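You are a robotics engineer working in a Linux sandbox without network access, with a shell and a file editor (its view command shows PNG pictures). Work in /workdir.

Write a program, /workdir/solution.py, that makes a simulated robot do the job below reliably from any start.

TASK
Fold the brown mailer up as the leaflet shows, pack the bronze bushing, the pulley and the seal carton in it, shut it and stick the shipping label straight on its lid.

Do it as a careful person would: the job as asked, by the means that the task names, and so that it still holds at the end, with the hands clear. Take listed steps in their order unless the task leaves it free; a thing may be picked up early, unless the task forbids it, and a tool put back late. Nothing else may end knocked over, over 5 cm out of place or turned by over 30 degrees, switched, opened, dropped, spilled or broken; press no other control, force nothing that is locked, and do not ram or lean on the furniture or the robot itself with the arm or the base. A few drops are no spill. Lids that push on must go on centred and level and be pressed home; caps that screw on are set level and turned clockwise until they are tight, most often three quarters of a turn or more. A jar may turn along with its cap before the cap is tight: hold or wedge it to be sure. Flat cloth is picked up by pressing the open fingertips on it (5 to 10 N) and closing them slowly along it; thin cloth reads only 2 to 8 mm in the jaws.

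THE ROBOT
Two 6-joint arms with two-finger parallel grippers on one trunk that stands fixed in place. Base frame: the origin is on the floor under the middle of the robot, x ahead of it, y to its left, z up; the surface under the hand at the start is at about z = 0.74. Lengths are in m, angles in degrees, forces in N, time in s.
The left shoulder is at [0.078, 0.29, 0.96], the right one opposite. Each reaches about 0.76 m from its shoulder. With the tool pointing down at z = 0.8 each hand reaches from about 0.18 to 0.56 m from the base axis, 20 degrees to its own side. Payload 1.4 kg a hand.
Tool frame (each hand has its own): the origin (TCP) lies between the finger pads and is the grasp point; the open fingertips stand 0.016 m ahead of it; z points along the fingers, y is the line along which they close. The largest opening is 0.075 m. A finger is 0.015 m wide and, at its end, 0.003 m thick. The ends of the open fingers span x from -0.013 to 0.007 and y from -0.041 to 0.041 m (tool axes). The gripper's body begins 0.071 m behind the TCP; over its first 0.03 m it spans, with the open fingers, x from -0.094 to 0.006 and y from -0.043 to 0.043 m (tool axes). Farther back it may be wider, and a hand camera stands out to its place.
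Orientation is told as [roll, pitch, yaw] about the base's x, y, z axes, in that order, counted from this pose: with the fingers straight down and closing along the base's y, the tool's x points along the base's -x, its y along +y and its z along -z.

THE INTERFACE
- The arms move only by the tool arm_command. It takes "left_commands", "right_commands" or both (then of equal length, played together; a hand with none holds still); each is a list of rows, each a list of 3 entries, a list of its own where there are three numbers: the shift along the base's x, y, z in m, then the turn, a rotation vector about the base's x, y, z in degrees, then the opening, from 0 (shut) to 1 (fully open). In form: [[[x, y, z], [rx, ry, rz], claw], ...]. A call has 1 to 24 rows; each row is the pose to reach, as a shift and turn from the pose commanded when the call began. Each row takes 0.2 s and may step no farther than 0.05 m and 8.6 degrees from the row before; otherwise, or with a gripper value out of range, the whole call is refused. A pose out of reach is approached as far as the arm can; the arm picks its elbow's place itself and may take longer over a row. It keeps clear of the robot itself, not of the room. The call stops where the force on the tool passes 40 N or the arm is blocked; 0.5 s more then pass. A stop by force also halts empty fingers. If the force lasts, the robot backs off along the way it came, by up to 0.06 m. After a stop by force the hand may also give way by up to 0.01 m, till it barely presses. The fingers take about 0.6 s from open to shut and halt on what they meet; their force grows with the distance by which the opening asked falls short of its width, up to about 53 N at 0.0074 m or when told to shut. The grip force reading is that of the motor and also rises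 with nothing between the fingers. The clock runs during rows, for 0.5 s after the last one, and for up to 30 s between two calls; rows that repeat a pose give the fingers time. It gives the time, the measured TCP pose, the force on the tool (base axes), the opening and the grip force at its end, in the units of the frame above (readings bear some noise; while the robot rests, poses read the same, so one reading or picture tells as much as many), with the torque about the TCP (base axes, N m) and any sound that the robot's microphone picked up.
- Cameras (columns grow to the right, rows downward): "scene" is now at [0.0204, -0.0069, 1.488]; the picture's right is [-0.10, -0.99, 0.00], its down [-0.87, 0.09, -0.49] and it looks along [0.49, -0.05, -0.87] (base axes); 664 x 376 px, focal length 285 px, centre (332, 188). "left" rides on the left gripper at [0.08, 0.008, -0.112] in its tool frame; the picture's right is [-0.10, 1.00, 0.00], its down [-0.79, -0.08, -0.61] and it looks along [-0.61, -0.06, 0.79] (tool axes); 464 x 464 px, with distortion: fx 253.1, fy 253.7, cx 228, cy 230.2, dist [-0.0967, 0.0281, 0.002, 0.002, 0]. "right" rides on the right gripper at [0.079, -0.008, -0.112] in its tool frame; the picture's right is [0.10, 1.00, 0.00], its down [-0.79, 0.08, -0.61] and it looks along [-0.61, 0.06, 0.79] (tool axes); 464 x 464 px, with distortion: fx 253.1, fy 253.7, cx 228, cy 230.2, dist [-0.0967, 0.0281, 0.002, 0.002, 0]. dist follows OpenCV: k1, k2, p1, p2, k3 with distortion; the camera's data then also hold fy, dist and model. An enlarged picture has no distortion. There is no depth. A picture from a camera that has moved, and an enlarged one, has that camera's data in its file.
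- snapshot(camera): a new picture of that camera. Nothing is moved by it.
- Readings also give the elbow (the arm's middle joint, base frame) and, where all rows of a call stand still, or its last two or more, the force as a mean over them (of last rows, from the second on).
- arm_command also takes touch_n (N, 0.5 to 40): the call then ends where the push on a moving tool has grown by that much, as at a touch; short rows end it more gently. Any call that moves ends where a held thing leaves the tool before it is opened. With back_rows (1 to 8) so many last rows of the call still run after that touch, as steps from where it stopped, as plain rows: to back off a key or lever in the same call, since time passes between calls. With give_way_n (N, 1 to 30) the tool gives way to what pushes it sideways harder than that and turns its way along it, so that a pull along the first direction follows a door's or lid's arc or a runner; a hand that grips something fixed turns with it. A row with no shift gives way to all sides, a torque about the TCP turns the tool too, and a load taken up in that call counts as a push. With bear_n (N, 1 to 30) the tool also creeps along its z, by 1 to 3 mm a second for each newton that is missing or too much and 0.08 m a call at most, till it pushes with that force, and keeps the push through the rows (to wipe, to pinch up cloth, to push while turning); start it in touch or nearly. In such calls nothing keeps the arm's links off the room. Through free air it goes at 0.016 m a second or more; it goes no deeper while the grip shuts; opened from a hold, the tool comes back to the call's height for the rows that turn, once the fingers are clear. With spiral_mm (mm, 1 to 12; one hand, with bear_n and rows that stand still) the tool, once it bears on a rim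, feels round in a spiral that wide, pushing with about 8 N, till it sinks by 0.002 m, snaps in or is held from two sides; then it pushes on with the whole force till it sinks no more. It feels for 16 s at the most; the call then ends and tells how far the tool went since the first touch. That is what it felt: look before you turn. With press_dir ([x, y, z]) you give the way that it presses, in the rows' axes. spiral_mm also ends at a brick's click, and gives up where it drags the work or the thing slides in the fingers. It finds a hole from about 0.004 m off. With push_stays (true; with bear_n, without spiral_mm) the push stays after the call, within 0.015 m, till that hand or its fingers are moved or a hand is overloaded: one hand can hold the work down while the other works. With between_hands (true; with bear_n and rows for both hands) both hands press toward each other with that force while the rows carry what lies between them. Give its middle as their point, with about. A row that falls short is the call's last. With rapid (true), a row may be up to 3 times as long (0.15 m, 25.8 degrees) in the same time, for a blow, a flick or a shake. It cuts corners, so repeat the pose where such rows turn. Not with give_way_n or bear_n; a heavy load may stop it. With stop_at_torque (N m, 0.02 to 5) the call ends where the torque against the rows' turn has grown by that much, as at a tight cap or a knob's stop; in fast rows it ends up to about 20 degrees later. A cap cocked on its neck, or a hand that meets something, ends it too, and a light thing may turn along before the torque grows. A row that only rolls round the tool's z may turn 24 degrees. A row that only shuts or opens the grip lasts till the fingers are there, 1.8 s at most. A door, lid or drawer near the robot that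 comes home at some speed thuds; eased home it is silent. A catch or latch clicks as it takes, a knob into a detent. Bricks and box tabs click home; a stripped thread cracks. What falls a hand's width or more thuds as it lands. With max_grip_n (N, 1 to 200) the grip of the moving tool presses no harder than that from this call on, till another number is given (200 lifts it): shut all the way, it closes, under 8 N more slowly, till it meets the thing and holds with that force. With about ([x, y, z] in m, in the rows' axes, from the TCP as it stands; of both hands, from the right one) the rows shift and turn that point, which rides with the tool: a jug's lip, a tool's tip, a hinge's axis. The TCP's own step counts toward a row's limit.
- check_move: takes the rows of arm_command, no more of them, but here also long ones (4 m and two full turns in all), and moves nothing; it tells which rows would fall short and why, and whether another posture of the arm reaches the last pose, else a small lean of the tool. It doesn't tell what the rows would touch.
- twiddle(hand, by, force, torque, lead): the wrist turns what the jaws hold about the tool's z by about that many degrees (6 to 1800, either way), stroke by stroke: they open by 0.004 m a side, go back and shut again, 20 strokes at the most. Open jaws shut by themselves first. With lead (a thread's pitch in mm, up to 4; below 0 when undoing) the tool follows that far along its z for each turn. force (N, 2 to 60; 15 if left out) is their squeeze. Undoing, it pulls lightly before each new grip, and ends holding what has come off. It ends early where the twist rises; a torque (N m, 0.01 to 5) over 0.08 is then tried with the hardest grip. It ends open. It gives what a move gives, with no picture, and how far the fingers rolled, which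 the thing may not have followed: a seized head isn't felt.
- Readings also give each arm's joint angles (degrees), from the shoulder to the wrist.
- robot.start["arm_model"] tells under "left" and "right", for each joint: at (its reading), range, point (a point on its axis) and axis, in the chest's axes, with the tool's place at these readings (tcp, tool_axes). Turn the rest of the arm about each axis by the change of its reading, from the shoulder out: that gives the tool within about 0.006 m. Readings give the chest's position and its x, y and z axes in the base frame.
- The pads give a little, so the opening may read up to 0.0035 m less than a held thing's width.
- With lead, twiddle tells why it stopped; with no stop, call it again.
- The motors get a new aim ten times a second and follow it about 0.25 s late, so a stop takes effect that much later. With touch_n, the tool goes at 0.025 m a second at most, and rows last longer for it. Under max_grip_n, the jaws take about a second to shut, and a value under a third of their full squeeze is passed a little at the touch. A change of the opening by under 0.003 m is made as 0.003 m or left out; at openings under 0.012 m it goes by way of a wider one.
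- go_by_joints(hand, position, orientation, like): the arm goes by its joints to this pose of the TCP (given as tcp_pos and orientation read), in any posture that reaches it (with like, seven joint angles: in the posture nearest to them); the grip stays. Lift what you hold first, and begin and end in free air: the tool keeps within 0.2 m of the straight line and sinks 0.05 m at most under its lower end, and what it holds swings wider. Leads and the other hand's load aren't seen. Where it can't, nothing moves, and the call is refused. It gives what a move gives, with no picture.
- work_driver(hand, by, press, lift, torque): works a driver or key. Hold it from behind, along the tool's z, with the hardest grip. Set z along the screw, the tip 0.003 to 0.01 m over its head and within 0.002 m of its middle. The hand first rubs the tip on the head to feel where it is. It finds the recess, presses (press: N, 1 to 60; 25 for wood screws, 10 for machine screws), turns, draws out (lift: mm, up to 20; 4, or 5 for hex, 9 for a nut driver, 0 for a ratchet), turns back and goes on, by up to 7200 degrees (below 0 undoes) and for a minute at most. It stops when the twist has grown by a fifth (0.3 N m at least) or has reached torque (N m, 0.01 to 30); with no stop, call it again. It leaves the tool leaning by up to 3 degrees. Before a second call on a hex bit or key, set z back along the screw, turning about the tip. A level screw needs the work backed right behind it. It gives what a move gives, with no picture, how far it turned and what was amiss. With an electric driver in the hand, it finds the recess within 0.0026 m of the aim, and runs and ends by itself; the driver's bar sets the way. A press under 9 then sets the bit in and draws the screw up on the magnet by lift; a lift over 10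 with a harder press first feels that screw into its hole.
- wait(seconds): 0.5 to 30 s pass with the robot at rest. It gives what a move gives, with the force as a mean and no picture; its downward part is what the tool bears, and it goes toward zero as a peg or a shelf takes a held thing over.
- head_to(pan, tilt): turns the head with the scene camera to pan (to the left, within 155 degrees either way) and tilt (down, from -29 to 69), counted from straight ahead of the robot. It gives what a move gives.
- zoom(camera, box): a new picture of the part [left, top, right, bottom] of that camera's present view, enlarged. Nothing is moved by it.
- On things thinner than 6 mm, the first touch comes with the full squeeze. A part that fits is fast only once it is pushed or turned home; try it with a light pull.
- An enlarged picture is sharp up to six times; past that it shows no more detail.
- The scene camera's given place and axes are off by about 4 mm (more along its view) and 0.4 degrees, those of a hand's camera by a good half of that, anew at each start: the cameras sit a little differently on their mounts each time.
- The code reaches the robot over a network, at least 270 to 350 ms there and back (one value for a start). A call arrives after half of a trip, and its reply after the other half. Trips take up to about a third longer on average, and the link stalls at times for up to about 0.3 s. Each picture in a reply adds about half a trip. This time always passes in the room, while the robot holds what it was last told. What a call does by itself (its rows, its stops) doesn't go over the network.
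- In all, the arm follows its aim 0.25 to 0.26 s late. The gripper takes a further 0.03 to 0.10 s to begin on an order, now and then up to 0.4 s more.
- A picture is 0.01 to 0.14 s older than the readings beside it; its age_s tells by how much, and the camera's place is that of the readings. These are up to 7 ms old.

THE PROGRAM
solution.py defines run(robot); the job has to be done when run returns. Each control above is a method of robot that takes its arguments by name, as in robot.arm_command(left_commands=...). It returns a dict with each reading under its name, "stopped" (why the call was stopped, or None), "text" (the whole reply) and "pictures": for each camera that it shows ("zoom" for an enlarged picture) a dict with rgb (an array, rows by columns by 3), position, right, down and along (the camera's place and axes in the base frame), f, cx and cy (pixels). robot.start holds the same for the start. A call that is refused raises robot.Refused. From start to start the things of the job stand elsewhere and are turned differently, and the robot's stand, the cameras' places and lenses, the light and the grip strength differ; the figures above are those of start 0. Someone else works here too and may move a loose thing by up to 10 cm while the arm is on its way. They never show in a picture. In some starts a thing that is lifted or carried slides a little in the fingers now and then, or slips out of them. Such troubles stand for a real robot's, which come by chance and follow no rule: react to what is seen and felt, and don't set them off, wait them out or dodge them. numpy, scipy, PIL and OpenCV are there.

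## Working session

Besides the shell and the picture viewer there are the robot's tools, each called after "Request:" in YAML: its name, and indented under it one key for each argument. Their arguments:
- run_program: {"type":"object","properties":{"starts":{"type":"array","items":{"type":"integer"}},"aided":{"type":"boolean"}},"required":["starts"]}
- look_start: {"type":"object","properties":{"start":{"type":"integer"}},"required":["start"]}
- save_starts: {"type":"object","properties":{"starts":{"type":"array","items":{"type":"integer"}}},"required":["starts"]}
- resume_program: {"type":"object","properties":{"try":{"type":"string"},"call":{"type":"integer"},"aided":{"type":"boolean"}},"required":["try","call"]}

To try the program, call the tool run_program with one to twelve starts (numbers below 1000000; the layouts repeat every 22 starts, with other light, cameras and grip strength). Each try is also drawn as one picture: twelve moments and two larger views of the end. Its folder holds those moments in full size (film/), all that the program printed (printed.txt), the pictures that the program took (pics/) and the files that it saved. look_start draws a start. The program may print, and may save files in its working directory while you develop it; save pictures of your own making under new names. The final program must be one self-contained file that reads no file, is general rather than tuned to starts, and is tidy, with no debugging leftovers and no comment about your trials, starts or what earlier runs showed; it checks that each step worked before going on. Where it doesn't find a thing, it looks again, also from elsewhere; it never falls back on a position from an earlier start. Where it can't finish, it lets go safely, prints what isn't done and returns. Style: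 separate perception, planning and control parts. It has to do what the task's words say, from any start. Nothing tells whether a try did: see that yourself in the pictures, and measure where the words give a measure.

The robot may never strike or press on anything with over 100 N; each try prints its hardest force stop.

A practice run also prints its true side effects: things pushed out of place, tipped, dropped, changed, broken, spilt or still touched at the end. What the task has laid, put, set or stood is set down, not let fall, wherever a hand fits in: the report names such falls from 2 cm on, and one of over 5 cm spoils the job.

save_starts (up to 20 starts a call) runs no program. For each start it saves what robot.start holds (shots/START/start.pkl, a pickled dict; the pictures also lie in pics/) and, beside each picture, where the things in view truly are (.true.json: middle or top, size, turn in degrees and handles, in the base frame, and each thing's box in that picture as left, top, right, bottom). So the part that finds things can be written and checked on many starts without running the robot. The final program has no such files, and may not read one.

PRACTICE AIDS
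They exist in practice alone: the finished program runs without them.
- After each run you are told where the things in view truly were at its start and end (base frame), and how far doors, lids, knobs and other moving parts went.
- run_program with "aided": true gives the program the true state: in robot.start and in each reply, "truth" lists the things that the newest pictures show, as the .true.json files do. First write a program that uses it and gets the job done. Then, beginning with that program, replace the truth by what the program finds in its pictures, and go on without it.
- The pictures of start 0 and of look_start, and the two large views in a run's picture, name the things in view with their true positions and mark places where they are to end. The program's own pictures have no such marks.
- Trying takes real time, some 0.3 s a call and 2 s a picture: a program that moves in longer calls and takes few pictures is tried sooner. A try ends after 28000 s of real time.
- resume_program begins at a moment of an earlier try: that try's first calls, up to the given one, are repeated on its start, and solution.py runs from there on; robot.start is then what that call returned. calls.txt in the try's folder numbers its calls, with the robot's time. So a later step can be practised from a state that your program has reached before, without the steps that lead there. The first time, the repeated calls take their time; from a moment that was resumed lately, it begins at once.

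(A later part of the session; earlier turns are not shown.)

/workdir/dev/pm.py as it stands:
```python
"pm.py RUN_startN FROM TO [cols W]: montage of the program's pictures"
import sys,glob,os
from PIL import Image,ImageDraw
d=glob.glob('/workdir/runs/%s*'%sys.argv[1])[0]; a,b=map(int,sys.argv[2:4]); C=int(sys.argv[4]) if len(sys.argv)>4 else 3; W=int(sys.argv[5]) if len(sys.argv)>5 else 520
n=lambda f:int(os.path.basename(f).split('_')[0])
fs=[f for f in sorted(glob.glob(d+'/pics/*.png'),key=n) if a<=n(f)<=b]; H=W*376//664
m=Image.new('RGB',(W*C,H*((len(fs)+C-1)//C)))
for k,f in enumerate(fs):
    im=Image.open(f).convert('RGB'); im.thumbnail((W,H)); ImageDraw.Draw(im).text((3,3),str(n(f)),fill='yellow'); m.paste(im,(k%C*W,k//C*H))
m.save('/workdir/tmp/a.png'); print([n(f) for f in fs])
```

Request:
run_program:
  starts: [704,705,706,707,708,709,710,711,712,713,714,728]

```text
start 704: the program ran to its end; ended at 2113 s after 907 calls; force stops 0; side effects: none; picture: runs/134_start704/film.png
truly, at the start (base frame, m): brown mailer middle [0.463, -0.066, 0.741], turned -105.0 degrees; bronze bushing middle [0.603, 0.104, 0.749], turned 174.0 degrees; brown mailer inside top [0.467, -0.067, 0.743], turned -105.0 degrees; pulley middle [0.301, 0.224, 0.748], turned 62.0 degrees; seal carton middle [0.385, 0.219, 0.748], turned -57.0 degrees; shipping label middle [0.402, -0.423, 0.815], turned -96.0 degrees; brown mailer right front ear middle [0.355, -0.153, 0.741], turned to -0.0 degrees (shut 90.0, open 0.0); brown mailer front wall middle [0.383, -0.044, 0.741], turned to 0.0 degrees (shut 90.0, open 0.0); brown mailer right outer wall middle [0.43, -0.186, 0.741], turned to -0.0 degrees (shut 90.0, open 0.0); brown mailer right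 wall top middle [0.421, -0.22, 0.741], turned to -0.0 degrees (shut 90.0, open 0.0); brown mailer right inner wall middle [0.412, -0.253, 0.741], turned to -0.0 degrees (shut 90.0, open 0.0); brown mailer left front ear middle [0.414, 0.064, 0.741], turned to -0.0 degrees (shut 90.0, open 0.0); brown mailer right back ear middle [0.512, -0.196, 0.741], turned to 0.0 degrees (shut 90.0, open 0.0); brown mailer back wall middle [0.544, -0.088, 0.741], turned to -0.0 degrees (shut 90.0, open 0.0); brown mailer left outer wall middle [0.496, 0.055, 0.741], turned to -0.0 degrees (shut 90.0, open 0.0); brown mailer left wall top middle [0.505, 0.089, 0.741], turned to -0.0 degrees (shut 90.0, open 0.0)
truly, at the end (base frame, m): brown mailer middle [0.403, 0.031, 0.741], turned -89.0 degrees; bronze bushing middle [0.41, 0.084, 0.752], turned -137.0 degrees; shipping label middle [0.406, 0.011, 0.804], turned -89.0 degrees; label feeder middle [0.449, -0.428, 0.777], turned -96.0 degrees; brown mailer left wall top middle [0.401, 0.122, 0.805], turned to 80.7 degrees (shut 90.0, open 0.0); brown mailer left front ear middle [0.372, 0.121, 0.772], turned to 89.5 degrees (shut 90.0, open 0.0); brown mailer left outer wall middle [0.401, 0.125, 0.773], turned to 89.6 degrees (shut 90.0, open 0.0)
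truly, parts that move: brown mailer right front ear turns from 90 (shut) to 0 (open) degrees: -0 at the start, -71.4 to 172 on the way, 89.5 at the end; brown mailer front wall turns from 90 (shut) to 0 (open) degrees: 0 at the start, 0 to 160.8 on the way, 89.3 at the end; brown mailer right outer wall turns from 90 (shut) to 0 (open) degrees: -0 at the start, -0.1 to 90.6 on the way, 89.6 at the end; brown mailer right wall top turns from 90 (shut) to 0 (open) degrees: -0 at the start, -0 to 98.1 on the way, 80.6 at the end; brown mailer right inner wall turns from 90 (shut) to 0 (open) degrees: -0 at the start, -0.1 to 111.2 on the way, 98.7 at the end; brown mailer left front ear turns from 90 (shut) to 0 (open) degrees: -0 at the start, -71.4 to 157.1 on the way, 89.5 at the end; brown mailer right back ear turns from 90 (shut) to 0 (open) degrees: 0 at the start, -69.6 to 172 on the way, 89.5 at the end; brown mailer back wall turns from 90 (shut) to 0 (open) degrees: -0 at the start, -0 to 158.4 on the way, 91.1 at the end
The mailer is folded, packed, shut and labelled.

start 705: the program ran to its end; ended at 2317 s after 1020 calls; force stops 1, the hardest at 40 N; side effects: none; picture: runs/134_start705/film.png
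truly, at the start (base frame, m): brown mailer middle [0.532, 0.1, 0.741], turned 131.0 degrees; bronze bushing middle [0.402, 0.443, 0.749], turned -126.0 degrees; brown mailer inside top [0.529, 0.097, 0.743], turned 131.0 degrees; pulley middle [0.413, 0.337, 0.748], turned 26.0 degrees; seal carton middle [0.616, 0.275, 0.748], turned -121.0 degrees; shipping label middle [0.575, -0.277, 0.815], turned -113.0 degrees; brown mailer right inner wall middle [0.404, 0.245, 0.741], turned to -0.0 degrees (shut 90.0, open 0.0); brown mailer right lid wing middle [0.339, 0.07, 0.741], turned to 0.0 degrees (shut 90.0, open 0.0); brown mailer right wall top middle [0.426, 0.22, 0.741], turned to -0.0 degrees (shut 90.0, open 0.0); brown mailer tuck flap middle [0.351, -0.06, 0.741], turned to -0.0 degrees (shut 90.0, open 0.0); brown mailer lid middle [0.409, -0.009, 0.741], turned to -0.0 degrees (shut 90.0, open 0.0); brown mailer right outer wall middle [0.449, 0.194, 0.741], turned to -0.0 degrees (shut 90.0, open 0.0); brown mailer right back ear middle [0.396, 0.13, 0.741], turned to 0.0 degrees (shut 90.0, open 0.0); brown mailer right front ear middle [0.519, 0.238, 0.741], turned to -0.0 degrees (shut 90.0, open 0.0); brown mailer back wall middle [0.47, 0.045, 0.741], turned to -0.0 degrees (shut 90.0, open 0.0); brown mailer left lid wing middle [0.478, -0.088, 0.741], turned to 0.0 degrees (shut 90.0, open 0.0)
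truly, at the end (base frame, m): brown mailer middle [0.398, 0.035, 0.741], turned -92.0 degrees; bronze bushing middle [0.397, 0.09, 0.752], turned -120.0 degrees; shipping label middle [0.405, 0.012, 0.804], turned -93.0 degrees; brown mailer left wall top middle [0.401, 0.126, 0.805], turned to 80.5 degrees (shut 90.0, open 0.0); brown mailer left outer wall middle [0.401, 0.129, 0.773], turned to 89.6 degrees (shut 90.0, open 0.0)
truly, parts that move: brown mailer right inner wall turns from 90 (shut) to 0 (open) degrees: -0 at the start, -0 to 110.4 on the way, 96.9 at the end; brown mailer right lid wing turns from 90 (shut) to 0 (open) degrees: 0 at the start, -0.3 to 172 on the way, 94 at the end; brown mailer right wall top turns from 90 (shut) to 0 (open) degrees: -0 at the start, -0.4 to 96.7 on the way, 82.4 at the end; brown mailer tuck flap turns from 90 (shut) to 0 (open) degrees: -0 at the start, -0 to 134.3 on the way, 88.1 at the end; brown mailer lid turns from 90 (shut) to 0 (open) degrees: -0 at the start, -64.2 to 91.5 on the way, 91.5 at the end; brown mailer right outer wall turns from 90 (shut) to 0 (open) degrees: -0 at the start, -0.6 to 90.8 on the way, 89.6 at the end; brown mailer right back ear turns from 90 (shut) to 0 (open) degrees: 0 at the start, -68.5 to 172 on the way, 89.5 at the end; brown mailer right front ear turns from 90 (shut) to 0 (open) degrees: -0 at the start, -78.8 to 172 on the way, 89.5 at the end
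Trouble with the front wall: stopped in row 7 (left hand): the force on the tool passed its limit at 40 N (the readings are from after the stop); the commanded pose is now the measured one
Trouble with the right back ear: the right hand is held up
Trouble with packing the pulley: the pulley is not square in the grip
The mailer is folded, packed, shut and labelled.

start 706: the program ran to its end; ended at 2055 s after 892 calls; force stops 0; side effects: none; picture: runs/134_start706/film.png
truly, at the start (base frame, m): brown mailer middle [0.478, 0.126, 0.741], turned -74.0 degrees; bronze bushing middle [0.454, 0.378, 0.749], turned 12.0 degrees; brown mailer inside top [0.482, 0.127, 0.743], turned -74.0 degrees; pulley middle [0.49, 0.514, 0.748], turned -50.0 degrees; seal carton middle [0.612, 0.481, 0.748], turned -83.0 degrees; brown mailer right front ear middle [0.431, -0.005, 0.741], turned to -0.0 degrees (shut 90.0, open 0.0); brown mailer front wall middle [0.399, 0.103, 0.741], turned to 0.0 degrees (shut 90.0, open 0.0); brown mailer right outer wall middle [0.513, 0.006, 0.741], turned to -0.0 degrees (shut 90.0, open 0.0); brown mailer right wall top middle [0.523, -0.028, 0.741], turned to -0.0 degrees (shut 90.0, open 0.0); brown mailer right inner wall middle [0.532, -0.06, 0.741], turned to -0.0 degrees (shut 90.0, open 0.0); brown mailer left front ear middle [0.368, 0.211, 0.741], turned to -0.0 degrees (shut 90.0, open 0.0); brown mailer right back ear middle [0.588, 0.041, 0.741], turned to 0.0 degrees (shut 90.0, open 0.0); brown mailer left outer wall middle [0.443, 0.246, 0.741], turned to -0.0 degrees (shut 90.0, open 0.0); brown mailer back wall middle [0.558, 0.149, 0.741], turned to -0.0 degrees (shut 90.0, open 0.0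); brown mailer left wall top middle [0.434, 0.28, 0.741], turned to -0.0 degrees (shut 90.0, open 0.0); brown mailer left inner wall middle [0.424, 0.312, 0.741], turned to -0.0 degrees (shut 90.0, open 0.0)
truly, at the end (base frame, m): brown mailer middle [0.431, 0.031, 0.741], turned -89.0 degrees; bronze bushing middle [0.438, 0.083, 0.752], turned -10.0 degrees; shipping label middle [0.439, 0.009, 0.804], turned -89.0 degrees; brown mailer left wall top middle [0.429, 0.121, 0.805], turned to 82.3 degrees (shut 90.0, open 0.0)
truly, parts that move: brown mailer right front ear turns from 90 (shut) to 0 (open) degrees: -0 at the start, -78.2 to 172 on the way, 89.5 at the end; brown mailer front wall turns from 90 (shut) to 0 (open) degrees: 0 at the start, 0 to 162.8 on the way, 89.2 at the end; brown mailer right outer wall turns from 90 (shut) to 0 (open) degrees: -0 at the start, -0.1 to 90.6 on the way, 89.6 at the end; brown mailer right wall top turns from 90 (shut) to 0 (open) degrees: -0 at the start, -0 to 98.5 on the way, 81 at the end; brown mailer right inner wall turns from 90 (shut) to 0 (open) degrees: -0 at the start, -0 to 111 on the way, 98.2 at the end; brown mailer left front ear turns from 90 (shut) to 0 (open) degrees: -0 at the start, -78.2 to 172 on the way, 89.5 at the end; brown mailer right back ear turns from 90 (shut) to 0 (open) degrees: 0 at the start, -36.1 to 172 on the way, 89.5 at the end; brown mailer left outer wall turns from 90 (shut) to 0 (open) degrees: -0 at the start, -0.2 to 90.6 on the way, 89.6 at the end
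Trouble with setting the bronze bushing aside: stopped in row 5 (left hand): the held thing left the tool; the commanded pose is now the measured one
The mailer is folded, packed, shut and labelled.

start 707: the program ran to its end; ended at 2071 s after 875 calls; force stops 0; side effects: none; picture: runs/134_start707/film.png
truly, at the start (base frame, m): brown mailer middle [0.338, -0.001, 0.741], turned -105.0 degrees; bronze bushing middle [0.548, 0.393, 0.749], turned -131.0 degrees; brown mailer inside top [0.342, -0.002, 0.743], turned -105.0 degrees; pulley middle [0.503, 0.249, 0.748], turned -151.0 degrees; seal carton middle [0.418, 0.375, 0.748], turned 86.0 degrees; shipping label middle [0.409, -0.378, 0.815], turned -92.0 degrees; brown mailer right outer wall middle [0.305, -0.122, 0.741], turned to -0.0 degrees (shut 90.0, open 0.0); brown mailer right wall top middle [0.296, -0.156, 0.741], turned to -0.0 degrees (shut 90.0, open 0.0); brown mailer right back ear middle [0.387, -0.131, 0.741], turned to 0.0 degrees (shut 90.0, open 0.0); brown mailer right front ear middle [0.23, -0.088, 0.741], turned to -0.0 degrees (shut 90.0, open 0.0); brown mailer left inner wall middle [0.389, 0.186, 0.741], turned to -0.0 degrees (shut 90.0, open 0.0); brown mailer right inner wall middle [0.287, -0.188, 0.741], turned to -0.0 degrees (shut 90.0, open 0.0); brown mailer left wall top middle [0.38, 0.153, 0.741], turned to -0.0 degrees (shut 90.0, open 0.0); brown mailer back wall middle [0.418, -0.023, 0.741], turned to -0.0 degrees (shut 90.0, open 0.0); brown mailer left front ear middle [0.289, 0.129, 0.741], turned to -0.0 degrees (shut 90.0, open 0.0); brown mailer front wall middle [0.258, 0.02, 0.741], turned to 0.0 degrees (shut 90.0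, open 0.0)
truly, at the end (base frame, m): brown mailer middle [0.399, 0.037, 0.741], turned -89.0 degrees; bronze bushing middle [0.399, 0.086, 0.752], turned -126.0 degrees; shipping label middle [0.405, 0.013, 0.804], turned -91.0 degrees; label feeder middle [0.457, -0.38, 0.777], turned -92.0 degrees; brown mailer left wall top middle [0.399, 0.127, 0.805], turned to 80.2 degrees (shut 90.0, open 0.0); brown mailer left outer wall middle [0.399, 0.13, 0.773], turned to 89.6 degrees (shut 90.0, open 0.0); brown mailer left inner wall middle [0.399, 0.123, 0.775], turned to 99.0 degrees (shut 90.0, open 0.0); brown mailer left lid wing middle [0.4, 0.117, 0.779], turned to 94.5 degrees (shut 90.0, open 0.0)
truly, parts that move: brown mailer right outer wall turns from 90 (shut) to 0 (open) degrees: -0 at the start, -0.1 to 90.6 on the way, 89.6 at the end; brown mailer right wall top turns from 90 (shut) to 0 (open) degrees: -0 at the start, -0.5 to 98.2 on the way, 80.8 at the end; brown mailer right back ear turns from 90 (shut) to 0 (open) degrees: 0 at the start, -39.1 to 172 on the way, 89.5 at the end; brown mailer right front ear turns from 90 (shut) to 0 (open) degrees: -0 at the start, -78.2 to 172 on the way, 89.5 at the end; brown mailer left inner wall turns from 90 (shut) to 0 (open) degrees: -0 at the start, -0.2 to 107.1 on the way, 99 at the end; brown mailer right inner wall turns from 90 (shut) to 0 (open) degrees: -0 at the start, -0 to 110.6 on the way, 98.4 at the end; brown mailer left wall top turns from 90 (shut) to 0 (open) degrees: -0 at the start, -0.7 to 98.2 on the way, 80.2 at the end; brown mailer back wall turns from 90 (shut) to 0 (open) degrees: -0 at the start, -0 to 158.3 on the way, 91.2 at the end
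The mailer is folded, packed, shut and labelled.

start 708: the program ran to its end; ended at 2196 s after 926 calls; force stops 0; side effects: none; picture: runs/134_start708/film.png
truly, at the start (base frame, m): brown mailer middle [0.361, 0.098, 0.741], turned -127.0 degrees; bronze bushing middle [0.416, 0.391, 0.749], turned 8.0 degrees; brown mailer inside top [0.364, 0.095, 0.743], turned -127.0 degrees; pulley middle [0.605, 0.334, 0.748], turned 37.0 degrees; seal carton middle [0.317, 0.54, 0.748], turned 86.0 degrees; shipping label middle [0.507, -0.196, 0.815], turned -69.0 degrees; label feeder middle [0.551, -0.179, 0.777], turned -69.0 degrees; brown mailer right lid wing middle [0.429, -0.085, 0.741], turned to 0.0 degrees (shut 90.0, open 0.0); brown mailer right inner wall middle [0.245, -0.058, 0.741], turned to -0.0 degrees (shut 90.0, open 0.0); brown mailer right back ear middle [0.359, -0.041, 0.741], turned to 0.0 degrees (shut 90.0, open 0.0); brown mailer right wall top middle [0.265, -0.031, 0.741], turned to -0.0 degrees (shut 90.0, open 0.0); brown mailer right outer wall middle [0.286, -0.003, 0.741], turned to -0.0 degrees (shut 90.0, open 0.0); brown mailer left front ear middle [0.363, 0.236, 0.741], turned to -0.0 degrees (shut 90.0, open 0.0); brown mailer tuck flap middle [0.555, -0.048, 0.741], turned to -0.0 degrees (shut 90.0, open 0.0)
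truly, at the end (base frame, m): brown mailer middle [0.417, 0.028, 0.741], turned -91.0 degrees; bronze bushing middle [0.422, 0.078, 0.752], turned 1.0 degrees; shipping label middle [0.422, 0.008, 0.804], turned -90.0 degrees; brown mailer left wall top middle [0.418, 0.118, 0.805], turned to 80.7 degrees (shut 90.0, open 0.0)
truly, parts that move: brown mailer right lid wing turns from 90 (shut) to 0 (open) degrees: 0 at the start, 0 to 172 on the way, 94.7 at the end; brown mailer right inner wall turns from 90 (shut) to 0 (open) degrees: -0 at the start, -0 to 109.4 on the way, 99 at the end; brown mailer right back ear turns from 90 (shut) to 0 (open) degrees: 0 at the start, -37.1 to 172 on the way, 89.5 at the end; brown mailer right wall top turns from 90 (shut) to 0 (open) degrees: -0 at the start, -0.9 to 98.1 on the way, 80.3 at the end; brown mailer right outer wall turns from 90 (shut) to 0 (open) degrees: -0 at the start, -0.1 to 90.6 on the way, 89.6 at the end; brown mailer left front ear turns from 90 (shut) to 0 (open) degrees: -0 at the start, -78 to 172 on the way, 89.5 at the end; brown mailer tuck flap turns from 90 (shut) to 0 (open) degrees: -0 at the start, -0 to 135.3 on the way, 88.1 at the end; brown mailer left inner wall turns from 90 (shut) to 0 (open) degrees: -0 at the start, -0 to 110 on the way, 98.6 at the end
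Trouble with packing the seal carton: stopped in row 6 (left hand): the held thing left the tool; the commanded pose is now the measured one
The mailer is folded, packed, shut and labelled.

start 709: the program ran to its end; ended at 2040 s after 864 calls; force stops 0; side effects: none; picture: runs/134_start709/film.png
truly, at the start (base frame, m): brown mailer middle [0.353, 0.16, 0.741], turned -91.0 degrees; bronze bushing middle [0.293, 0.471, 0.749], turned 61.0 degrees; brown mailer inside top [0.357, 0.16, 0.743], turned -91.0 degrees; pulley middle [0.457, 0.446, 0.748], turned 45.0 degrees; seal carton middle [0.604, 0.356, 0.748], turned 109.0 degrees; shipping label middle [0.375, -0.267, 0.815], turned -94.0 degrees; brown mailer right front ear middle [0.269, 0.05, 0.741], turned to -0.0 degrees (shut 90.0, open 0.0); brown mailer right wall top middle [0.349, 0.0, 0.741], turned to -0.0 degrees (shut 90.0, open 0.0); brown mailer right outer wall middle [0.35, 0.035, 0.741], turned to -0.0 degrees (shut 90.0, open 0.0); brown mailer right inner wall middle [0.348, -0.034, 0.741], turned to -0.0 degrees (shut 90.0, open 0.0); brown mailer left front ear middle [0.274, 0.275, 0.741], turned to -0.0 degrees (shut 90.0, open 0.0); brown mailer left wall top middle [0.357, 0.32, 0.741], turned to -0.0 degrees (shut 90.0, open 0.0); brown mailer left inner wall middle [0.358, 0.354, 0.741], turned to -0.0 degrees (shut 90.0, open 0.0); brown mailer left outer wall middle [0.356, 0.285, 0.741], turned to -0.0 degrees (shut 90.0, open 0.0); brown mailer front wall middle [0.27, 0.162, 0.741], turned to 0.0 degrees (shut 90.0, open 0.0); brown mailer right back ear middle [0.432, 0.046, 0.741], turned to 0.0 degrees (shut 90.0, open 0.0)
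truly, at the end (base frame, m): brown mailer middle [0.399, 0.032, 0.741], turned -93.0 degrees; bronze bushing middle [0.417, 0.087, 0.752], turned 43.0 degrees; shipping label middle [0.404, 0.008, 0.804], turned -95.0 degrees; label feeder middle [0.423, -0.27, 0.777], turned -94.0 degrees; brown mailer left wall top middle [0.404, 0.122, 0.805], turned to 80.6 degrees (shut 90.0, open 0.0); brown mailer left outer wall middle [0.404, 0.125, 0.773], turned to 89.6 degrees (shut 90.0, open 0.0)
truly, parts that move: brown mailer right front ear turns from 90 (shut) to 0 (open) degrees: -0 at the start, -78.8 to 172 on the way, 89.5 at the end; brown mailer right wall top turns from 90 (shut) to 0 (open) degrees: -0 at the start, -1 to 98.3 on the way, 81.2 at the end; brown mailer right outer wall turns from 90 (shut) to 0 (open) degrees: -0 at the start, -0 to 90.6 on the way, 89.6 at the end; brown mailer right inner wall turns from 90 (shut) to 0 (open) degrees: -0 at the start, -0 to 110.6 on the way, 98 at the end; brown mailer left front ear turns from 90 (shut) to 0 (open) degrees: -0 at the start, -78.8 to 172 on the way, 89.5 at the end; brown mailer left wall top turns from 90 (shut) to 0 (open) degrees: -0 at the start, -1.1 to 98.2 on the way, 80.6 at the end; brown mailer left inner wall turns from 90 (shut) to 0 (open) degrees: -0 at the start, -0 to 107.5 on the way, 98.6 at the end; brown mailer left outer wall turns from 90 (shut) to 0 (open) degrees: -0 at the start, -0.1 to 90.6 on the way, 89.6 at the end
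Trouble with the left side wall: the left hand is held up
The mailer is folded, packed, shut and labelled.

start 710: the program ran to its end; ended at 576 s after 259 calls; force stops 1, the hardest at 40 N; side effects: none; picture: runs/134_start710/film.png
truly, at the start (base frame, m): brown mailer middle [0.545, 0.022, 0.741], turned 80.0 degrees; bronze bushing middle [0.336, 0.26, 0.749], turned -6.0 degrees; brown mailer inside top [0.541, 0.022, 0.743], turned 80.0 degrees; pulley middle [0.624, 0.362, 0.748], turned 3.0 degrees; seal carton middle [0.437, 0.252, 0.748], turned 59.0 degrees; shipping label middle [0.448, -0.389, 0.815], turned -59.0 degrees; brown mailer left lid wing middle [0.365, -0.054, 0.741], turned to 0.0 degrees (shut 90.0, open 0.0); brown mailer tuck flap middle [0.307, 0.063, 0.741], turned to -0.0 degrees (shut 90.0, open 0.0); brown mailer lid middle [0.383, 0.05, 0.741], turned to -0.0 degrees (shut 90.0, open 0.0); brown mailer left back ear middle [0.446, -0.075, 0.741], turned to 0.0 degrees (shut 90.0, open 0.0); brown mailer back wall middle [0.463, 0.036, 0.741], turned to -0.0 degrees (shut 90.0, open 0.0); brown mailer left wall top middle [0.518, -0.136, 0.741], turned to -0.0 degrees (shut 90.0, open 0.0); brown mailer left outer wall middle [0.524, -0.102, 0.741], turned to -0.0 degrees (shut 90.0, open 0.0); brown mailer left inner wall middle [0.512, -0.169, 0.741], turned to -0.0 degrees (shut 90.0, open 0.0); brown mailer right lid wing middle [0.401, 0.153, 0.741], turned to 0.0 degrees (shut 90.0, open 0.0); brown mailer right back ear middle [0.484, 0.146, 0.741], turned to 0.0 degrees (shut 90.0, open 0.0)
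truly, at the end (base frame, m): brown mailer middle [0.443, -0.219, 0.79], turned -103.0 degrees; bronze bushing middle [0.495, 0.501, 0.749], turned 44.0 degrees; brown mailer inside top [0.447, -0.22, 0.792], turned -103.0 degrees; pulley middle [0.321, 0.532, 0.748], turned 85.0 degrees; seal carton middle [0.408, 0.531, 0.748], turned 162.0 degrees; shipping label middle [0.448, -0.389, 0.815], turned -59.0 degrees; brown mailer right inner wall middle [0.401, -0.403, 0.832], turned to 0.2 degrees (shut 90.0, open 0.0); brown mailer right wall top middle [0.408, -0.371, 0.824], turned to 0.3 degrees (shut 90.0, open 0.0); brown mailer right front ear middle [0.341, -0.309, 0.809], turned to 0.0 degrees (shut 90.0, open 0.0); brown mailer right outer wall middle [0.416, -0.338, 0.817], turned to 0.4 degrees (shut 90.0, open 0.0); brown mailer right lid wing middle [0.476, -0.305, 0.932], turned to 0.3 degrees (shut 90.0, open 0.0); brown mailer right back ear middle [0.481, -0.327, 0.854], turned to -38.4 degrees (shut 90.0, open 0.0); label feeder middle [0.489, -0.364, 0.777], turned -59.0 degrees; brown mailer front wall middle [0.364, -0.202, 0.786], turned to 22.4 degrees (shut 90.0, open 0.0); brown mailer lid middle [0.499, -0.205, 0.909], turned to -15.3 degrees (shut 90.0, open 0.0); brown mailer back wall middle [0.491, -0.221, 0.831], turned to 84.9 degrees (shut 90.0, open 0.0)
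truly, parts that move: brown mailer left lid wing turns from 90 (shut) to 0 (open) degrees: 0 at the start, 0 to 6.7 on the way, 1.4 at the end; brown mailer tuck flap turns from 90 (shut) to 0 (open) degrees: -0 at the start, -0 to 54 on the way, 25.6 at the end; brown mailer lid turns from 90 (shut) to 0 (open) degrees: -0 at the start, -36.4 to 13.5 on the way, -15.3 at the end; brown mailer left back ear turns from 90 (shut) to 0 (open) degrees: 0 at the start, -63.4 to 0.1 on the way, -35.5 at the end; brown mailer back wall turns from 90 (shut) to 0 (open) degrees: -0 at the start, -0 to 158 on the way, 84.9 at the end; brown mailer left wall top turns from 90 (shut) to 0 (open) degrees: -0 at the start, -0 to 0.8 on the way, 0.8 at the end; brown mailer left outer wall turns from 90 (shut) to 0 (open) degrees: -0 at the start, -0 to 2.3 on the way, 2.3 at the end; brown mailer left inner wall turns from 90 (shut) to 0 (open) degrees: -0 at the start, -0 to 0.6 on the way, 0.6 at the end
Trouble with the front wall: stopped in row 2 (left hand): the force on the tool passed its limit at 40 N (the readings are from after the stop); the commanded pose is now the measured one
Stopped: the mailer does not look as it should. Not done: folding the front and back walls, folding the ears, rolling the side walls, folding the tuck flap and the wings, packing the parts, shutting the lid, sticking the label on.

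start 711: the program ran to its end; ended at 2149 s after 921 calls; force stops 0; side effects: none; picture: runs/134_start711/film.png
truly, at the start (base frame, m): brown mailer middle [0.376, -0.055, 0.742], turned -75.0 degrees; bronze bushing middle [0.508, 0.3, 0.749], turned -97.0 degrees; brown mailer inside top [0.38, -0.054, 0.743], turned -75.0 degrees; pulley middle [0.475, 0.395, 0.748], turned 72.0 degrees; seal carton middle [0.588, 0.158, 0.748], turned 143.0 degrees; shipping label middle [0.365, -0.341, 0.815], turned -98.0 degrees; brown mailer front wall middle [0.296, -0.077, 0.742], turned to -0.0 degrees (shut 90.0, open 0.0); brown mailer right front ear middle [0.326, -0.185, 0.742], turned to -0.0 degrees (shut 90.0, open 0.0); brown mailer right outer wall middle [0.408, -0.176, 0.742], turned to 0.0 degrees (shut 90.0, open 0.0); brown mailer left front ear middle [0.268, 0.032, 0.742], turned to -0.0 degrees (shut 90.0, open 0.0); brown mailer right wall top middle [0.417, -0.21, 0.742], turned to -0.0 degrees (shut 90.0, open 0.0); brown mailer back wall middle [0.456, -0.034, 0.741], turned to 0.0 degrees (shut 90.0, open 0.0); brown mailer left outer wall middle [0.344, 0.065, 0.742], turned to -0.0 degrees (shut 90.0, open 0.0); brown mailer right back ear middle [0.484, -0.143, 0.741], turned to 0.0 degrees (shut 90.0, open 0.0); brown mailer right inner wall middle [0.426, -0.243, 0.742], turned to -0.0 degrees (shut 90.0, open 0.0); brown mailer left wall top middle [0.335, 0.099, 0.742], turned to 0.0 degrees (shut 90.0, open 0.0)
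truly, at the end (base frame, m): brown mailer middle [0.393, 0.036, 0.741], turned -89.0 degrees; bronze bushing middle [0.393, 0.086, 0.752], turned -87.0 degrees; shipping label middle [0.396, 0.012, 0.804], turned -91.0 degrees; label feeder middle [0.412, -0.348, 0.777], turned -98.0 degrees; brown mailer left wall top middle [0.391, 0.126, 0.805], turned to 80.7 degrees (shut 90.0, open 0.0); brown mailer left outer wall middle [0.391, 0.129, 0.773], turned to 89.6 degrees (shut 90.0, open 0.0); brown mailer left inner wall middle [0.391, 0.122, 0.775], turned to 98.5 degrees (shut 90.0, open 0.0)
truly, parts that move: brown mailer front wall turns from 90 (shut) to 0 (open) degrees: -0 at the start, -0 to 162.7 on the way, 89.2 at the end; brown mailer right front ear turns from 90 (shut) to 0 (open) degrees: -0 at the start, -78 to 172 on the way, 89.5 at the end; brown mailer right outer wall turns from 90 (shut) to 0 (open) degrees: 0 at the start, -0.1 to 90.6 on the way, 89.6 at the end; brown mailer left front ear turns from 90 (shut) to 0 (open) degrees: -0 at the start, -78 to 172 on the way, 89.5 at the end; brown mailer right wall top turns from 90 (shut) to 0 (open) degrees: -0 at the start, -0.6 to 98.1 on the way, 81 at the end; brown mailer back wall turns from 90 (shut) to 0 (open) degrees: 0 at the start, -0.1 to 158 on the way, 91.2 at the end; brown mailer left outer wall turns from 90 (shut) to 0 (open) degrees: -0 at the start, -0.1 to 90.5 on the way, 89.6 at the end; brown mailer right back ear turns from 90 (shut) to 0 (open) degrees: 0 at the start, -68.2 to 172 on the way, 89.5 at the end
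Trouble with packing the pulley: the pulley is not square in the grip
The mailer is folded, packed, shut and labelled.

start 712: the program ran to its end; ended at 2107 s after 911 calls; force stops 0; side effects: none; picture: runs/134_start712/film.png
truly, at the start (base frame, m): brown mailer middle [0.4, 0.042, 0.741], turned -87.0 degrees; bronze bushing middle [0.482, 0.263, 0.749], turned 91.0 degrees; brown mailer inside top [0.404, 0.042, 0.743], turned -87.0 degrees; pulley middle [0.33, 0.369, 0.748], turned -67.0 degrees; seal carton middle [0.436, 0.342, 0.748], turned 1.0 degrees; shipping label middle [0.414, -0.281, 0.815], turned -88.0 degrees; brown mailer right front ear middle [0.325, -0.076, 0.741], turned to -0.0 degrees (shut 90.0, open 0.0); brown mailer front wall middle [0.317, 0.037, 0.741], turned to 0.0 degrees (shut 90.0, open 0.0); brown mailer right outer wall middle [0.407, -0.083, 0.741], turned to -0.0 degrees (shut 90.0, open 0.0); brown mailer right wall top middle [0.409, -0.118, 0.741], turned to -0.0 degrees (shut 90.0, open 0.0); brown mailer left inner wall middle [0.388, 0.235, 0.741], turned to -0.0 degrees (shut 90.0, open 0.0); brown mailer right inner wall middle [0.411, -0.152, 0.741], turned to -0.0 degrees (shut 90.0, open 0.0); brown mailer left wall top middle [0.39, 0.201, 0.741], turned to -0.0 degrees (shut 90.0, open 0.0); brown mailer left front ear middle [0.312, 0.149, 0.741], turned to -0.0 degrees (shut 90.0, open 0.0); brown mailer left outer wall middle [0.392, 0.166, 0.741], turned to -0.0 degrees (shut 90.0, open 0.0); brown mailer right back ear middle [0.488, -0.066, 0.741], turned to 0.0 degrees (shut 90.0, open 0.0)
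truly, at the end (base frame, m): brown mailer middle [0.402, 0.029, 0.741], turned -96.0 degrees; bronze bushing middle [0.421, 0.08, 0.752], turned 85.0 degrees; shipping label middle [0.407, 0.003, 0.804], turned -97.0 degrees; label feeder middle [0.461, -0.279, 0.777], turned -88.0 degrees; brown mailer left wall top middle [0.412, 0.118, 0.805], turned to 80.9 degrees (shut 90.0, open 0.0)
truly, parts that move: brown mailer right front ear turns from 90 (shut) to 0 (open) degrees: -0 at the start, -78.6 to 172 on the way, 89.5 at the end; brown mailer front wall turns from 90 (shut) to 0 (open) degrees: 0 at the start, 0 to 162.9 on the way, 89.3 at the end; brown mailer right outer wall turns from 90 (shut) to 0 (open) degrees: -0 at the start, -0.1 to 90.6 on the way, 89.6 at the end; brown mailer right wall top turns from 90 (shut) to 0 (open) degrees: -0 at the start, -0 to 98 on the way, 80.3 at the end; brown mailer left inner wall turns from 90 (shut) to 0 (open) degrees: -0 at the start, -0 to 103.6 on the way, 98.4 at the end; brown mailer right inner wall turns from 90 (shut) to 0 (open) degrees: -0 at the start, -0 to 111 on the way, 99 at the end; brown mailer left wall top turns from 90 (shut) to 0 (open) degrees: -0 at the start, -0.5 to 98.7 on the way, 80.9 at the end; brown mailer left front ear turns from 90 (shut) to 0 (open) degrees: -0 at the start, -78.6 to 172 on the way, 89.5 at the end
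The mailer is folded, packed, shut and labelled.

start 713: the program ran to its end; ended at 2156 s after 923 calls; force stops 0; side effects: none; picture: runs/134_start713/film.png
truly, at the start (base frame, m): brown mailer middle [0.39, -0.023, 0.741], turned -106.0 degrees; bronze bushing middle [0.387, 0.231, 0.749], turned 57.0 degrees; brown mailer inside top [0.394, -0.024, 0.743], turned -106.0 degrees; pulley middle [0.388, 0.328, 0.748], turned -35.0 degrees; seal carton middle [0.594, 0.126, 0.748], turned -97.0 degrees; shipping label middle [0.584, -0.354, 0.815], turned -116.0 degrees; brown mailer left front ear middle [0.344, 0.108, 0.741], turned to -0.0 degrees (shut 90.0, open 0.0); brown mailer left inner wall middle [0.445, 0.163, 0.741], turned to -0.0 degrees (shut 90.0, open 0.0); brown mailer left wall top middle [0.435, 0.13, 0.741], turned to -0.0 degrees (shut 90.0, open 0.0); brown mailer left outer wall middle [0.425, 0.097, 0.741], turned to -0.0 degrees (shut 90.0, open 0.0); brown mailer right front ear middle [0.28, -0.108, 0.741], turned to -0.0 degrees (shut 90.0, open 0.0); brown mailer right outer wall middle [0.355, -0.143, 0.741], turned to -0.0 degrees (shut 90.0, open 0.0); brown mailer front wall middle [0.311, 0.0, 0.741], turned to 0.0 degrees (shut 90.0, open 0.0); brown mailer right wall top middle [0.345, -0.177, 0.741], turned to -0.0 degrees (shut 90.0, open 0.0); brown mailer right inner wall middle [0.336, -0.209, 0.741], turned to -0.0 degrees (shut 90.0, open 0.0); brown mailer left back ear middle [0.5, 0.062, 0.741], turned to 0.0 degrees (shut 90.0, open 0.0)
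truly, at the end (base frame, m): brown mailer middle [0.401, 0.04, 0.741], turned -91.0 degrees; bronze bushing middle [0.4, 0.093, 0.752], turned 91.0 degrees; shipping label middle [0.407, 0.017, 0.804], turned -90.0 degrees; brown mailer left wall top middle [0.402, 0.13, 0.805], turned to 80.1 degrees (shut 90.0, open 0.0); label feeder middle [0.628, -0.375, 0.777], turned -116.0 degrees; brown mailer left outer wall middle [0.402, 0.133, 0.773], turned to 89.6 degrees (shut 90.0, open 0.0); brown mailer left inner wall middle [0.402, 0.126, 0.775], turned to 99.1 degrees (shut 90.0, open 0.0)
truly, parts that move: brown mailer left front ear turns from 90 (shut) to 0 (open) degrees: -0 at the start, -78.3 to 172 on the way, 89.5 at the end; brown mailer left inner wall turns from 90 (shut) to 0 (open) degrees: -0 at the start, -0.1 to 106.5 on the way, 99.1 at the end; brown mailer left wall top turns from 90 (shut) to 0 (open) degrees: -0 at the start, -0.6 to 98.6 on the way, 80.1 at the end; brown mailer left outer wall turns from 90 (shut) to 0 (open) degrees: -0 at the start, -0.1 to 90.6 on the way, 89.6 at the end; brown mailer right front ear turns from 90 (shut) to 0 (open) degrees: -0 at the start, -78.3 to 172 on the way, 89.4 at the end; brown mailer right outer wall turns from 90 (shut) to 0 (open) degrees: -0 at the start, -0.1 to 90.6 on the way, 89.6 at the end; brown mailer front wall turns from 90 (shut) to 0 (open) degrees: 0 at the start, 0 to 162.8 on the way, 89.3 at the end; brown mailer right wall top turns from 90 (shut) to 0 (open) degrees: -0 at the start, -0.5 to 98.1 on the way, 84.3 at the end
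The mailer is folded, packed, shut and labelled.

start 714: the program ran to its end; ended at 2127 s after 901 calls; force stops 0; side effects: none; picture: runs/134_start714/film.png
truly, at the start (base frame, m): brown mailer middle [0.492, 0.093, 0.741], turned -76.0 degrees; bronze bushing middle [0.465, 0.484, 0.749], turned 74.0 degrees; brown mailer inside top [0.496, 0.094, 0.743], turned -76.0 degrees; pulley middle [0.456, 0.388, 0.748], turned -90.0 degrees; seal carton middle [0.572, 0.316, 0.748], turned 110.0 degrees; shipping label middle [0.572, -0.245, 0.815], turned -80.0 degrees; brown mailer left front ear middle [0.386, 0.182, 0.741], turned to -0.0 degrees (shut 90.0, open 0.0); brown mailer left inner wall middle [0.445, 0.281, 0.741], turned to -0.0 degrees (shut 90.0, open 0.0); brown mailer left wall top middle [0.453, 0.248, 0.741], turned to -0.0 degrees (shut 90.0, open 0.0); brown mailer left outer wall middle [0.461, 0.215, 0.741], turned to -0.0 degrees (shut 90.0, open 0.0); brown mailer front wall middle [0.412, 0.073, 0.741], turned to 0.0 degrees (shut 90.0, open 0.0); brown mailer left back ear middle [0.544, 0.223, 0.741], turned to 0.0 degrees (shut 90.0, open 0.0); label feeder middle [0.619, -0.237, 0.777], turned -80.0 degrees; brown mailer back wall middle [0.573, 0.114, 0.741], turned to -0.0 degrees (shut 90.0, open 0.0); brown mailer left lid wing middle [0.626, 0.236, 0.741], turned to 0.0 degrees (shut 90.0, open 0.0); brown mailer right front ear middle [0.441, -0.036, 0.741], turned to -0.0 degrees (shut 90.0, open 0.0)
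truly, at the end (base frame, m): brown mailer middle [0.402, 0.026, 0.741], turned -92.0 degrees; bronze bushing middle [0.421, 0.078, 0.752], turned 57.0 degrees; shipping label middle [0.403, 0.004, 0.804], turned -92.0 degrees; brown mailer left wall top middle [0.406, 0.117, 0.805], turned to 80.2 degrees (shut 90.0, open 0.0); brown mailer left front ear middle [0.377, 0.118, 0.772], turned to 89.5 degrees (shut 90.0, open 0.0)
truly, parts that move: brown mailer left front ear turns from 90 (shut) to 0 (open) degrees: -0 at the start, -78.8 to 172 on the way, 89.5 at the end; brown mailer left inner wall turns from 90 (shut) to 0 (open) degrees: -0 at the start, -0 to 110.1 on the way, 99 at the end; brown mailer left wall top turns from 90 (shut) to 0 (open) degrees: -0 at the start, -0.9 to 98.2 on the way, 80.2 at the end; brown mailer left outer wall turns from 90 (shut) to 0 (open) degrees: -0 at the start, -0.1 to 90.5 on the way, 89.6 at the end; brown mailer front wall turns from 90 (shut) to 0 (open) degrees: 0 at the start, 0 to 163.1 on the way, 89.2 at the end; brown mailer left back ear turns from 90 (shut) to 0 (open) degrees: 0 at the start, -65.6 to 172 on the way, 89.5 at the end; brown mailer back wall turns from 90 (shut) to 0 (open) degrees: -0 at the start, -0.2 to 158.5 on the way, 91.2 at the end; brown mailer left lid wing turns from 90 (shut) to 0 (open) degrees: 0 at the start, -1.5 to 172 on the way, 94.3 at the end
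Trouble with the right back ear: the right hand is held up
The mailer is folded, packed, shut and labelled.

start 728: the program ran to its end; ended at 2079 s after 888 calls; force stops 1, the hardest at 40 N; side effects: none; picture: runs/134_start728/film.png
truly, at the start (base frame, m): brown mailer middle [0.478, 0.126, 0.741], turned -74.0 degrees; bronze bushing middle [0.454, 0.378, 0.749], turned 12.0 degrees; brown mailer inside top [0.482, 0.127, 0.743], turned -74.0 degrees; pulley middle [0.49, 0.513, 0.748], turned -51.0 degrees; seal carton middle [0.612, 0.481, 0.748], turned -83.0 degrees; shipping label middle [0.601, -0.25, 0.815], turned -85.0 degrees; brown mailer right front ear middle [0.431, -0.005, 0.741], turned to -0.0 degrees (shut 90.0, open 0.0); brown mailer front wall middle [0.399, 0.103, 0.741], turned to 0.0 degrees (shut 90.0, open 0.0); brown mailer right outer wall middle [0.513, 0.006, 0.741], turned to -0.0 degrees (shut 90.0, open 0.0); brown mailer left front ear middle [0.368, 0.211, 0.741], turned to -0.0 degrees (shut 90.0, open 0.0); brown mailer right wall top middle [0.523, -0.028, 0.741], turned to -0.0 degrees (shut 90.0, open 0.0); brown mailer right inner wall middle [0.532, -0.06, 0.741], turned to -0.0 degrees (shut 90.0, open 0.0); brown mailer left outer wall middle [0.443, 0.246, 0.741], turned to -0.0 degrees (shut 90.0, open 0.0); brown mailer right back ear middle [0.588, 0.04, 0.741], turned to 0.0 degrees (shut 90.0, open 0.0); brown mailer back wall middle [0.558, 0.149, 0.741], turned to -0.0 degrees (shut 90.0, open 0.0); brown mailer left wall top middle [0.434, 0.279, 0.741], turned to -0.0 degrees (shut 90.0, open 0.0)
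truly, at the end (base frame, m): brown mailer middle [0.425, 0.034, 0.741], turned -89.0 degrees; bronze bushing middle [0.438, 0.081, 0.752], turned -1.0 degrees; shipping label middle [0.431, 0.012, 0.804], turned -90.0 degrees; brown mailer left wall top middle [0.423, 0.124, 0.805], turned to 81.4 degrees (shut 90.0, open 0.0)
truly, parts that move: brown mailer right front ear turns from 90 (shut) to 0 (open) degrees: -0 at the start, -77.7 to 172 on the way, 89.5 at the end; brown mailer front wall turns from 90 (shut) to 0 (open) degrees: 0 at the start, 0 to 162.6 on the way, 89.3 at the end; brown mailer right outer wall turns from 90 (shut) to 0 (open) degrees: -0 at the start, -0.1 to 90.6 on the way, 89.6 at the end; brown mailer left front ear turns from 90 (shut) to 0 (open) degrees: -0 at the start, -77.7 to 172 on the way, 89.5 at the end; brown mailer right wall top turns from 90 (shut) to 0 (open) degrees: -0 at the start, -0 to 98.1 on the way, 80.7 at the end; brown mailer right inner wall turns from 90 (shut) to 0 (open) degrees: -0 at the start, -0.1 to 110.7 on the way, 98.6 at the end; brown mailer left outer wall turns from 90 (shut) to 0 (open) degrees: -0 at the start, -0.4 to 90.6 on the way, 89.6 at the end; brown mailer right back ear turns from 90 (shut) to 0 (open) degrees: 0 at the start, -35.1 to 172 on the way, 89.5 at the end
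Trouble with the front wall: stopped in row 3 (left hand): the force on the tool passed its limit at 40 N (the readings are from after the stop); the commanded pose is now the measured one
The mailer is folded, packed, shut and labelled.
```

```bash
cd /workdir; sed -n 225,260p runs/134_start710/calls.txt | tr '\n' ';'; echo; ls runs/134_start710/film; ls runs/134_start710/pics/*.png | sed 's/.*\///' | sort -n | tail -9 | tr '\n' ' '; n=$(ls runs/134_start710/pics/*.png | sed 's/.*\///' | sort -n | tail -6 | head -1 | cut -d_ -f1); python3 dev/pm.py 134_start710 $((10#$n)) 999 3 520; grep -n "def front_wall_touches" -A28 src/64_folds.py | cut -d- -f2- | cut -c1-180; grep -n "def hold" -A26 src/62_strokes.py | cut -d- -f2- | cut -c1-180;  grep -n "def route" -A50 src/62_strokes.py | cut -d- -f2- | cut -c1-180
```

```text
225 495.4 s zoom;226 497.3 s arm_command;227 499.7 s arm_command;228 500.0 s zoom;229 504.4 s arm_command;230 505.8 s arm_command;231 507.7 s arm_command;232 508.9 s arm_command;233 511.1 s arm_command;234 516.8 s arm_command;235 518.5 s arm_command;236 521.1 s arm_command;237 522.5 s arm_command;238 524.1 s arm_command;239 525.8 s arm_command;240 527.4 s arm_command;241 529.3 s arm_command;242 531.0 s arm_command;243 532.5 s arm_command;244 535.4 s wait;245 542.3 s wait;246 547.0 s arm_command;247 548.7 s arm_command;248 551.8 s arm_command;249 554.9 s arm_command;250 560.5 s arm_command;251 563.3 s arm_command;252 563.6 s zoom;253 565.8 s zoom;254 569.2 s arm_command;255 570.6 s wait;256 571.7 s go_by_joints;257 573.2 s arm_command;258 574.5 s wait;259 575.7 s go_by_joints;
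00_0s.png
01_19s.png
02_50s.png
03_86s.png
04_109s.png
05_143s.png
06_184s.png
07_234s.png
08_294s.png
09_369s.png
10_462s.png
11_576s.png
229_zoom.png 233_zoom.png 240_zoom.png 242_zoom.png 261_zoom.png 265_zoom.png 268_zoom.png 294_zoom.png 295_zoom.png [242, 261, 265, 268, 294, 295]
111:def front_wall_touches(mailer):
    """Entry, lift, swing and over-bending of the front wall."""
    start, x = mailer.angles["front wall"], -55  # near the hand that holds the blank, so that it does not turn

    def arc(angle):
        ears = {side + " front ear": np.interp(angle, [134, 160], [0, -75]) for side in HANDS}
        shape = {"front wall": max(np.interp(angle, [30, 75, 180], [50, 75, 180]), start), **ears}
        return touch_on(mailer, "front wall", (x, -103), {"front wall": angle}, 0.026 * angle + 0.2, [shape])

    entry, lift = coming_to(arc(min(start - 14, 50))), []
    if start < 40:
        edge = -BOTTOM_Y - 63 * cos(start)
        entry = coming_to(Touch(mailer.at(x, edge - 12, 7), [mailer]), 0.05)[::4]
        lift = [Touch(mailer.at(x, edge + 10, 8), [mailer.folded({"front wall": 40})], mailer.way(0, 1, 0), 0.5), arc(30), arc(45)]
    return [entry, lift, [arc(a) for a in (60, 75, 90, 110, 130)], [arc(a) for a in (140, 150, 158)]]


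def fold_reached(mailer, crease, tip):
    """The angle at which fingertips on its outer face hold a wall."""
    panel = PANELS[crease]
    rotation, shift = mailer.frames[panel.parent]
    arm = (tip - shift) @ rotation - panel.pivot
    out = arm @ np.cross(UP, panel.axis)
    return (np.arctan2(arm[2], out) / DEG + 90) % 360 - 90 + 7 * MM / np.hypot(arm[2], out) / DEG


def nudge_touches(mailer, end, x, height, goal):
    """Entry and push that set the front or the back wall at an angle; friction then holds it there."""
    wall = end + " wall"
173:    def hold(self, hand, places, force, mailers, others):
        """The best way to hold the card down at one of some places while the other arm works."""
        chain, options = CHAINS[hand], []

        def rate(place, axes, count):
            tips = tips_for(Touch(place, None, -UP), axes)
            costs, joints = self.costs(hand, tips, axes, 0.0, mailers, others, 1.8)
            best = np.argsort(costs)[:min(count, (costs < 1000).sum())]
            ways_up = [share * (0.02 * UP - 0.05 * axes[best, :, 2]) for share in (0.35, 0.7, 1)]
            costs = costs[best] + np.max([self.costs(hand, tips[best] + way, axes[best], 0.0, mailers[:1], None, 1.8)[0]
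                                          for way in ways_up], 0)
            for cost, index in zip(costs, best):
                options.append((cost + strain(chain, joints[index], -force * UP), place, Aim(tips[index], axes[index], 0.0)))
            options.sort(key=lambda option: option[0])

        for place in places:
            rate(place, ATTITUDES[ATTITUDES[:, 2, 2] < -cos(52)], 30)
        for _, place, aim in options[:4]:
            rate(place, NEARBY_TURNS @ aim.axes, 10)
        require_room(hand, options[0][0] if options else np.inf, 600)
        return options[0][2]

    def route(self, hand, aim, low=False):
        """Aims between which the arm can swing joint by joint from where it is to another aim; with a load, low ones."""
        arm, mailers = self.arms[hand], [self.belief.mailer(), self.belief.mailer(self.belief.seen)]
        here, width = arm.aim(), max(aim.width or 0.0, arm.width)
        start, goal = arm.row.wanted, arm.joints_for(aim.tip, aim.axes)
195:    def route(self, hand, aim, low=False):
        """Aims between which the arm can swing joint by joint from where it is to another aim; with a load, low ones."""
        arm, mailers = self.arms[hand], [self.belief.mailer(), self.belief.mailer(self.belief.seen)]
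        here, width = arm.aim(), max(aim.width or 0.0, arm.width)
        start, goal = arm.row.wanted, arm.joints_for(aim.tip, aim.axes)
        if goal is None:
            raise Failure(f"the {hand} hand cannot reach {np.round(aim.tip, 3)}")

        def rate(joints):
            tips, axes = arm.poses(joints)
            apart = np.minimum(np.linalg.norm(tips - here.tip, axis=1), np.linalg.norm(tips - aim.tip, axis=1))
            costs = self.costs(hand, tips, axes, width, mailers, leeway=np.clip(0.25 * apart, 0.002, 0.03))[0]
            return np.clip(costs - 1.5, 0, 500) + low * np.maximum(tips[:, 2] - max(here.tip[2], aim.tip[2]) - 0.04, 0) / 0.1

        def edge_cost(first, second):
            return rate(np.linspace(first, second, 3 + int(np.abs(second - first).max() / (4 * DEG)))[1:-1]).sum()

        if edge_cost(start, goal) < 0.3:
            return [aim]
        handy = [ready_aim(hand)] + [shifted(end, far) for end in (here, aim)
                                     for shifted in (raised, drawn_back) for far in (0.04, 0.08, 0.14)]
        handy = np.array([arm.postures(point.tip, point.axes) for point in handy])
        random = np.random.default_rng(0)
        scattered = start + random.uniform(size=(200, 1)) * (goal - start) + random.normal(size=(200, 6)) * [18, 20, 22, 22, 22, 12] * DEG
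        handy, scattered = (joints[arm.chain.margin(joints) > 6] for joints in (handy, scattered))
        postures = np.vstack([start, goal, handy, scattered[rate(scattered) <= 0.3 * low][:40]])
        tips, axes = arm.poses(postures)
        return [Aim(tips[number], axes[number], aim.width) for number in cheapest_path(postures, edge_cost)[1:-1]] + [aim]


def cheapest_path(postures, edge_cost, patience=150):
    """The numbers of the postures on the best way from the first to the second; edges are rated as they come up."""
    weights = 0.3 + cdist(postures, postures, "chebyshev") / (40 * DEG)
    rated = np.zeros(weights.shape, bool)
    while True:
        before = dijkstra(np.where(rated | (rated.sum() < 2 * patience), weights, np.inf), indices=0, return_predecessors=True)[1]
        path = [1]
        while path[0] != 0:
            path.insert(0, before[path[0]])
        unrated = [(a, b) for a, b in zip(path, path[1:]) if not rated[a, b]]
        if not unrated:
            return path
        for a, b in unrated:
            weights[a, b] = weights[b, a] = weights[a, b] + edge_cost(postures[a], postures[b])
            rated[a, b] = rated[b, a] = True
```

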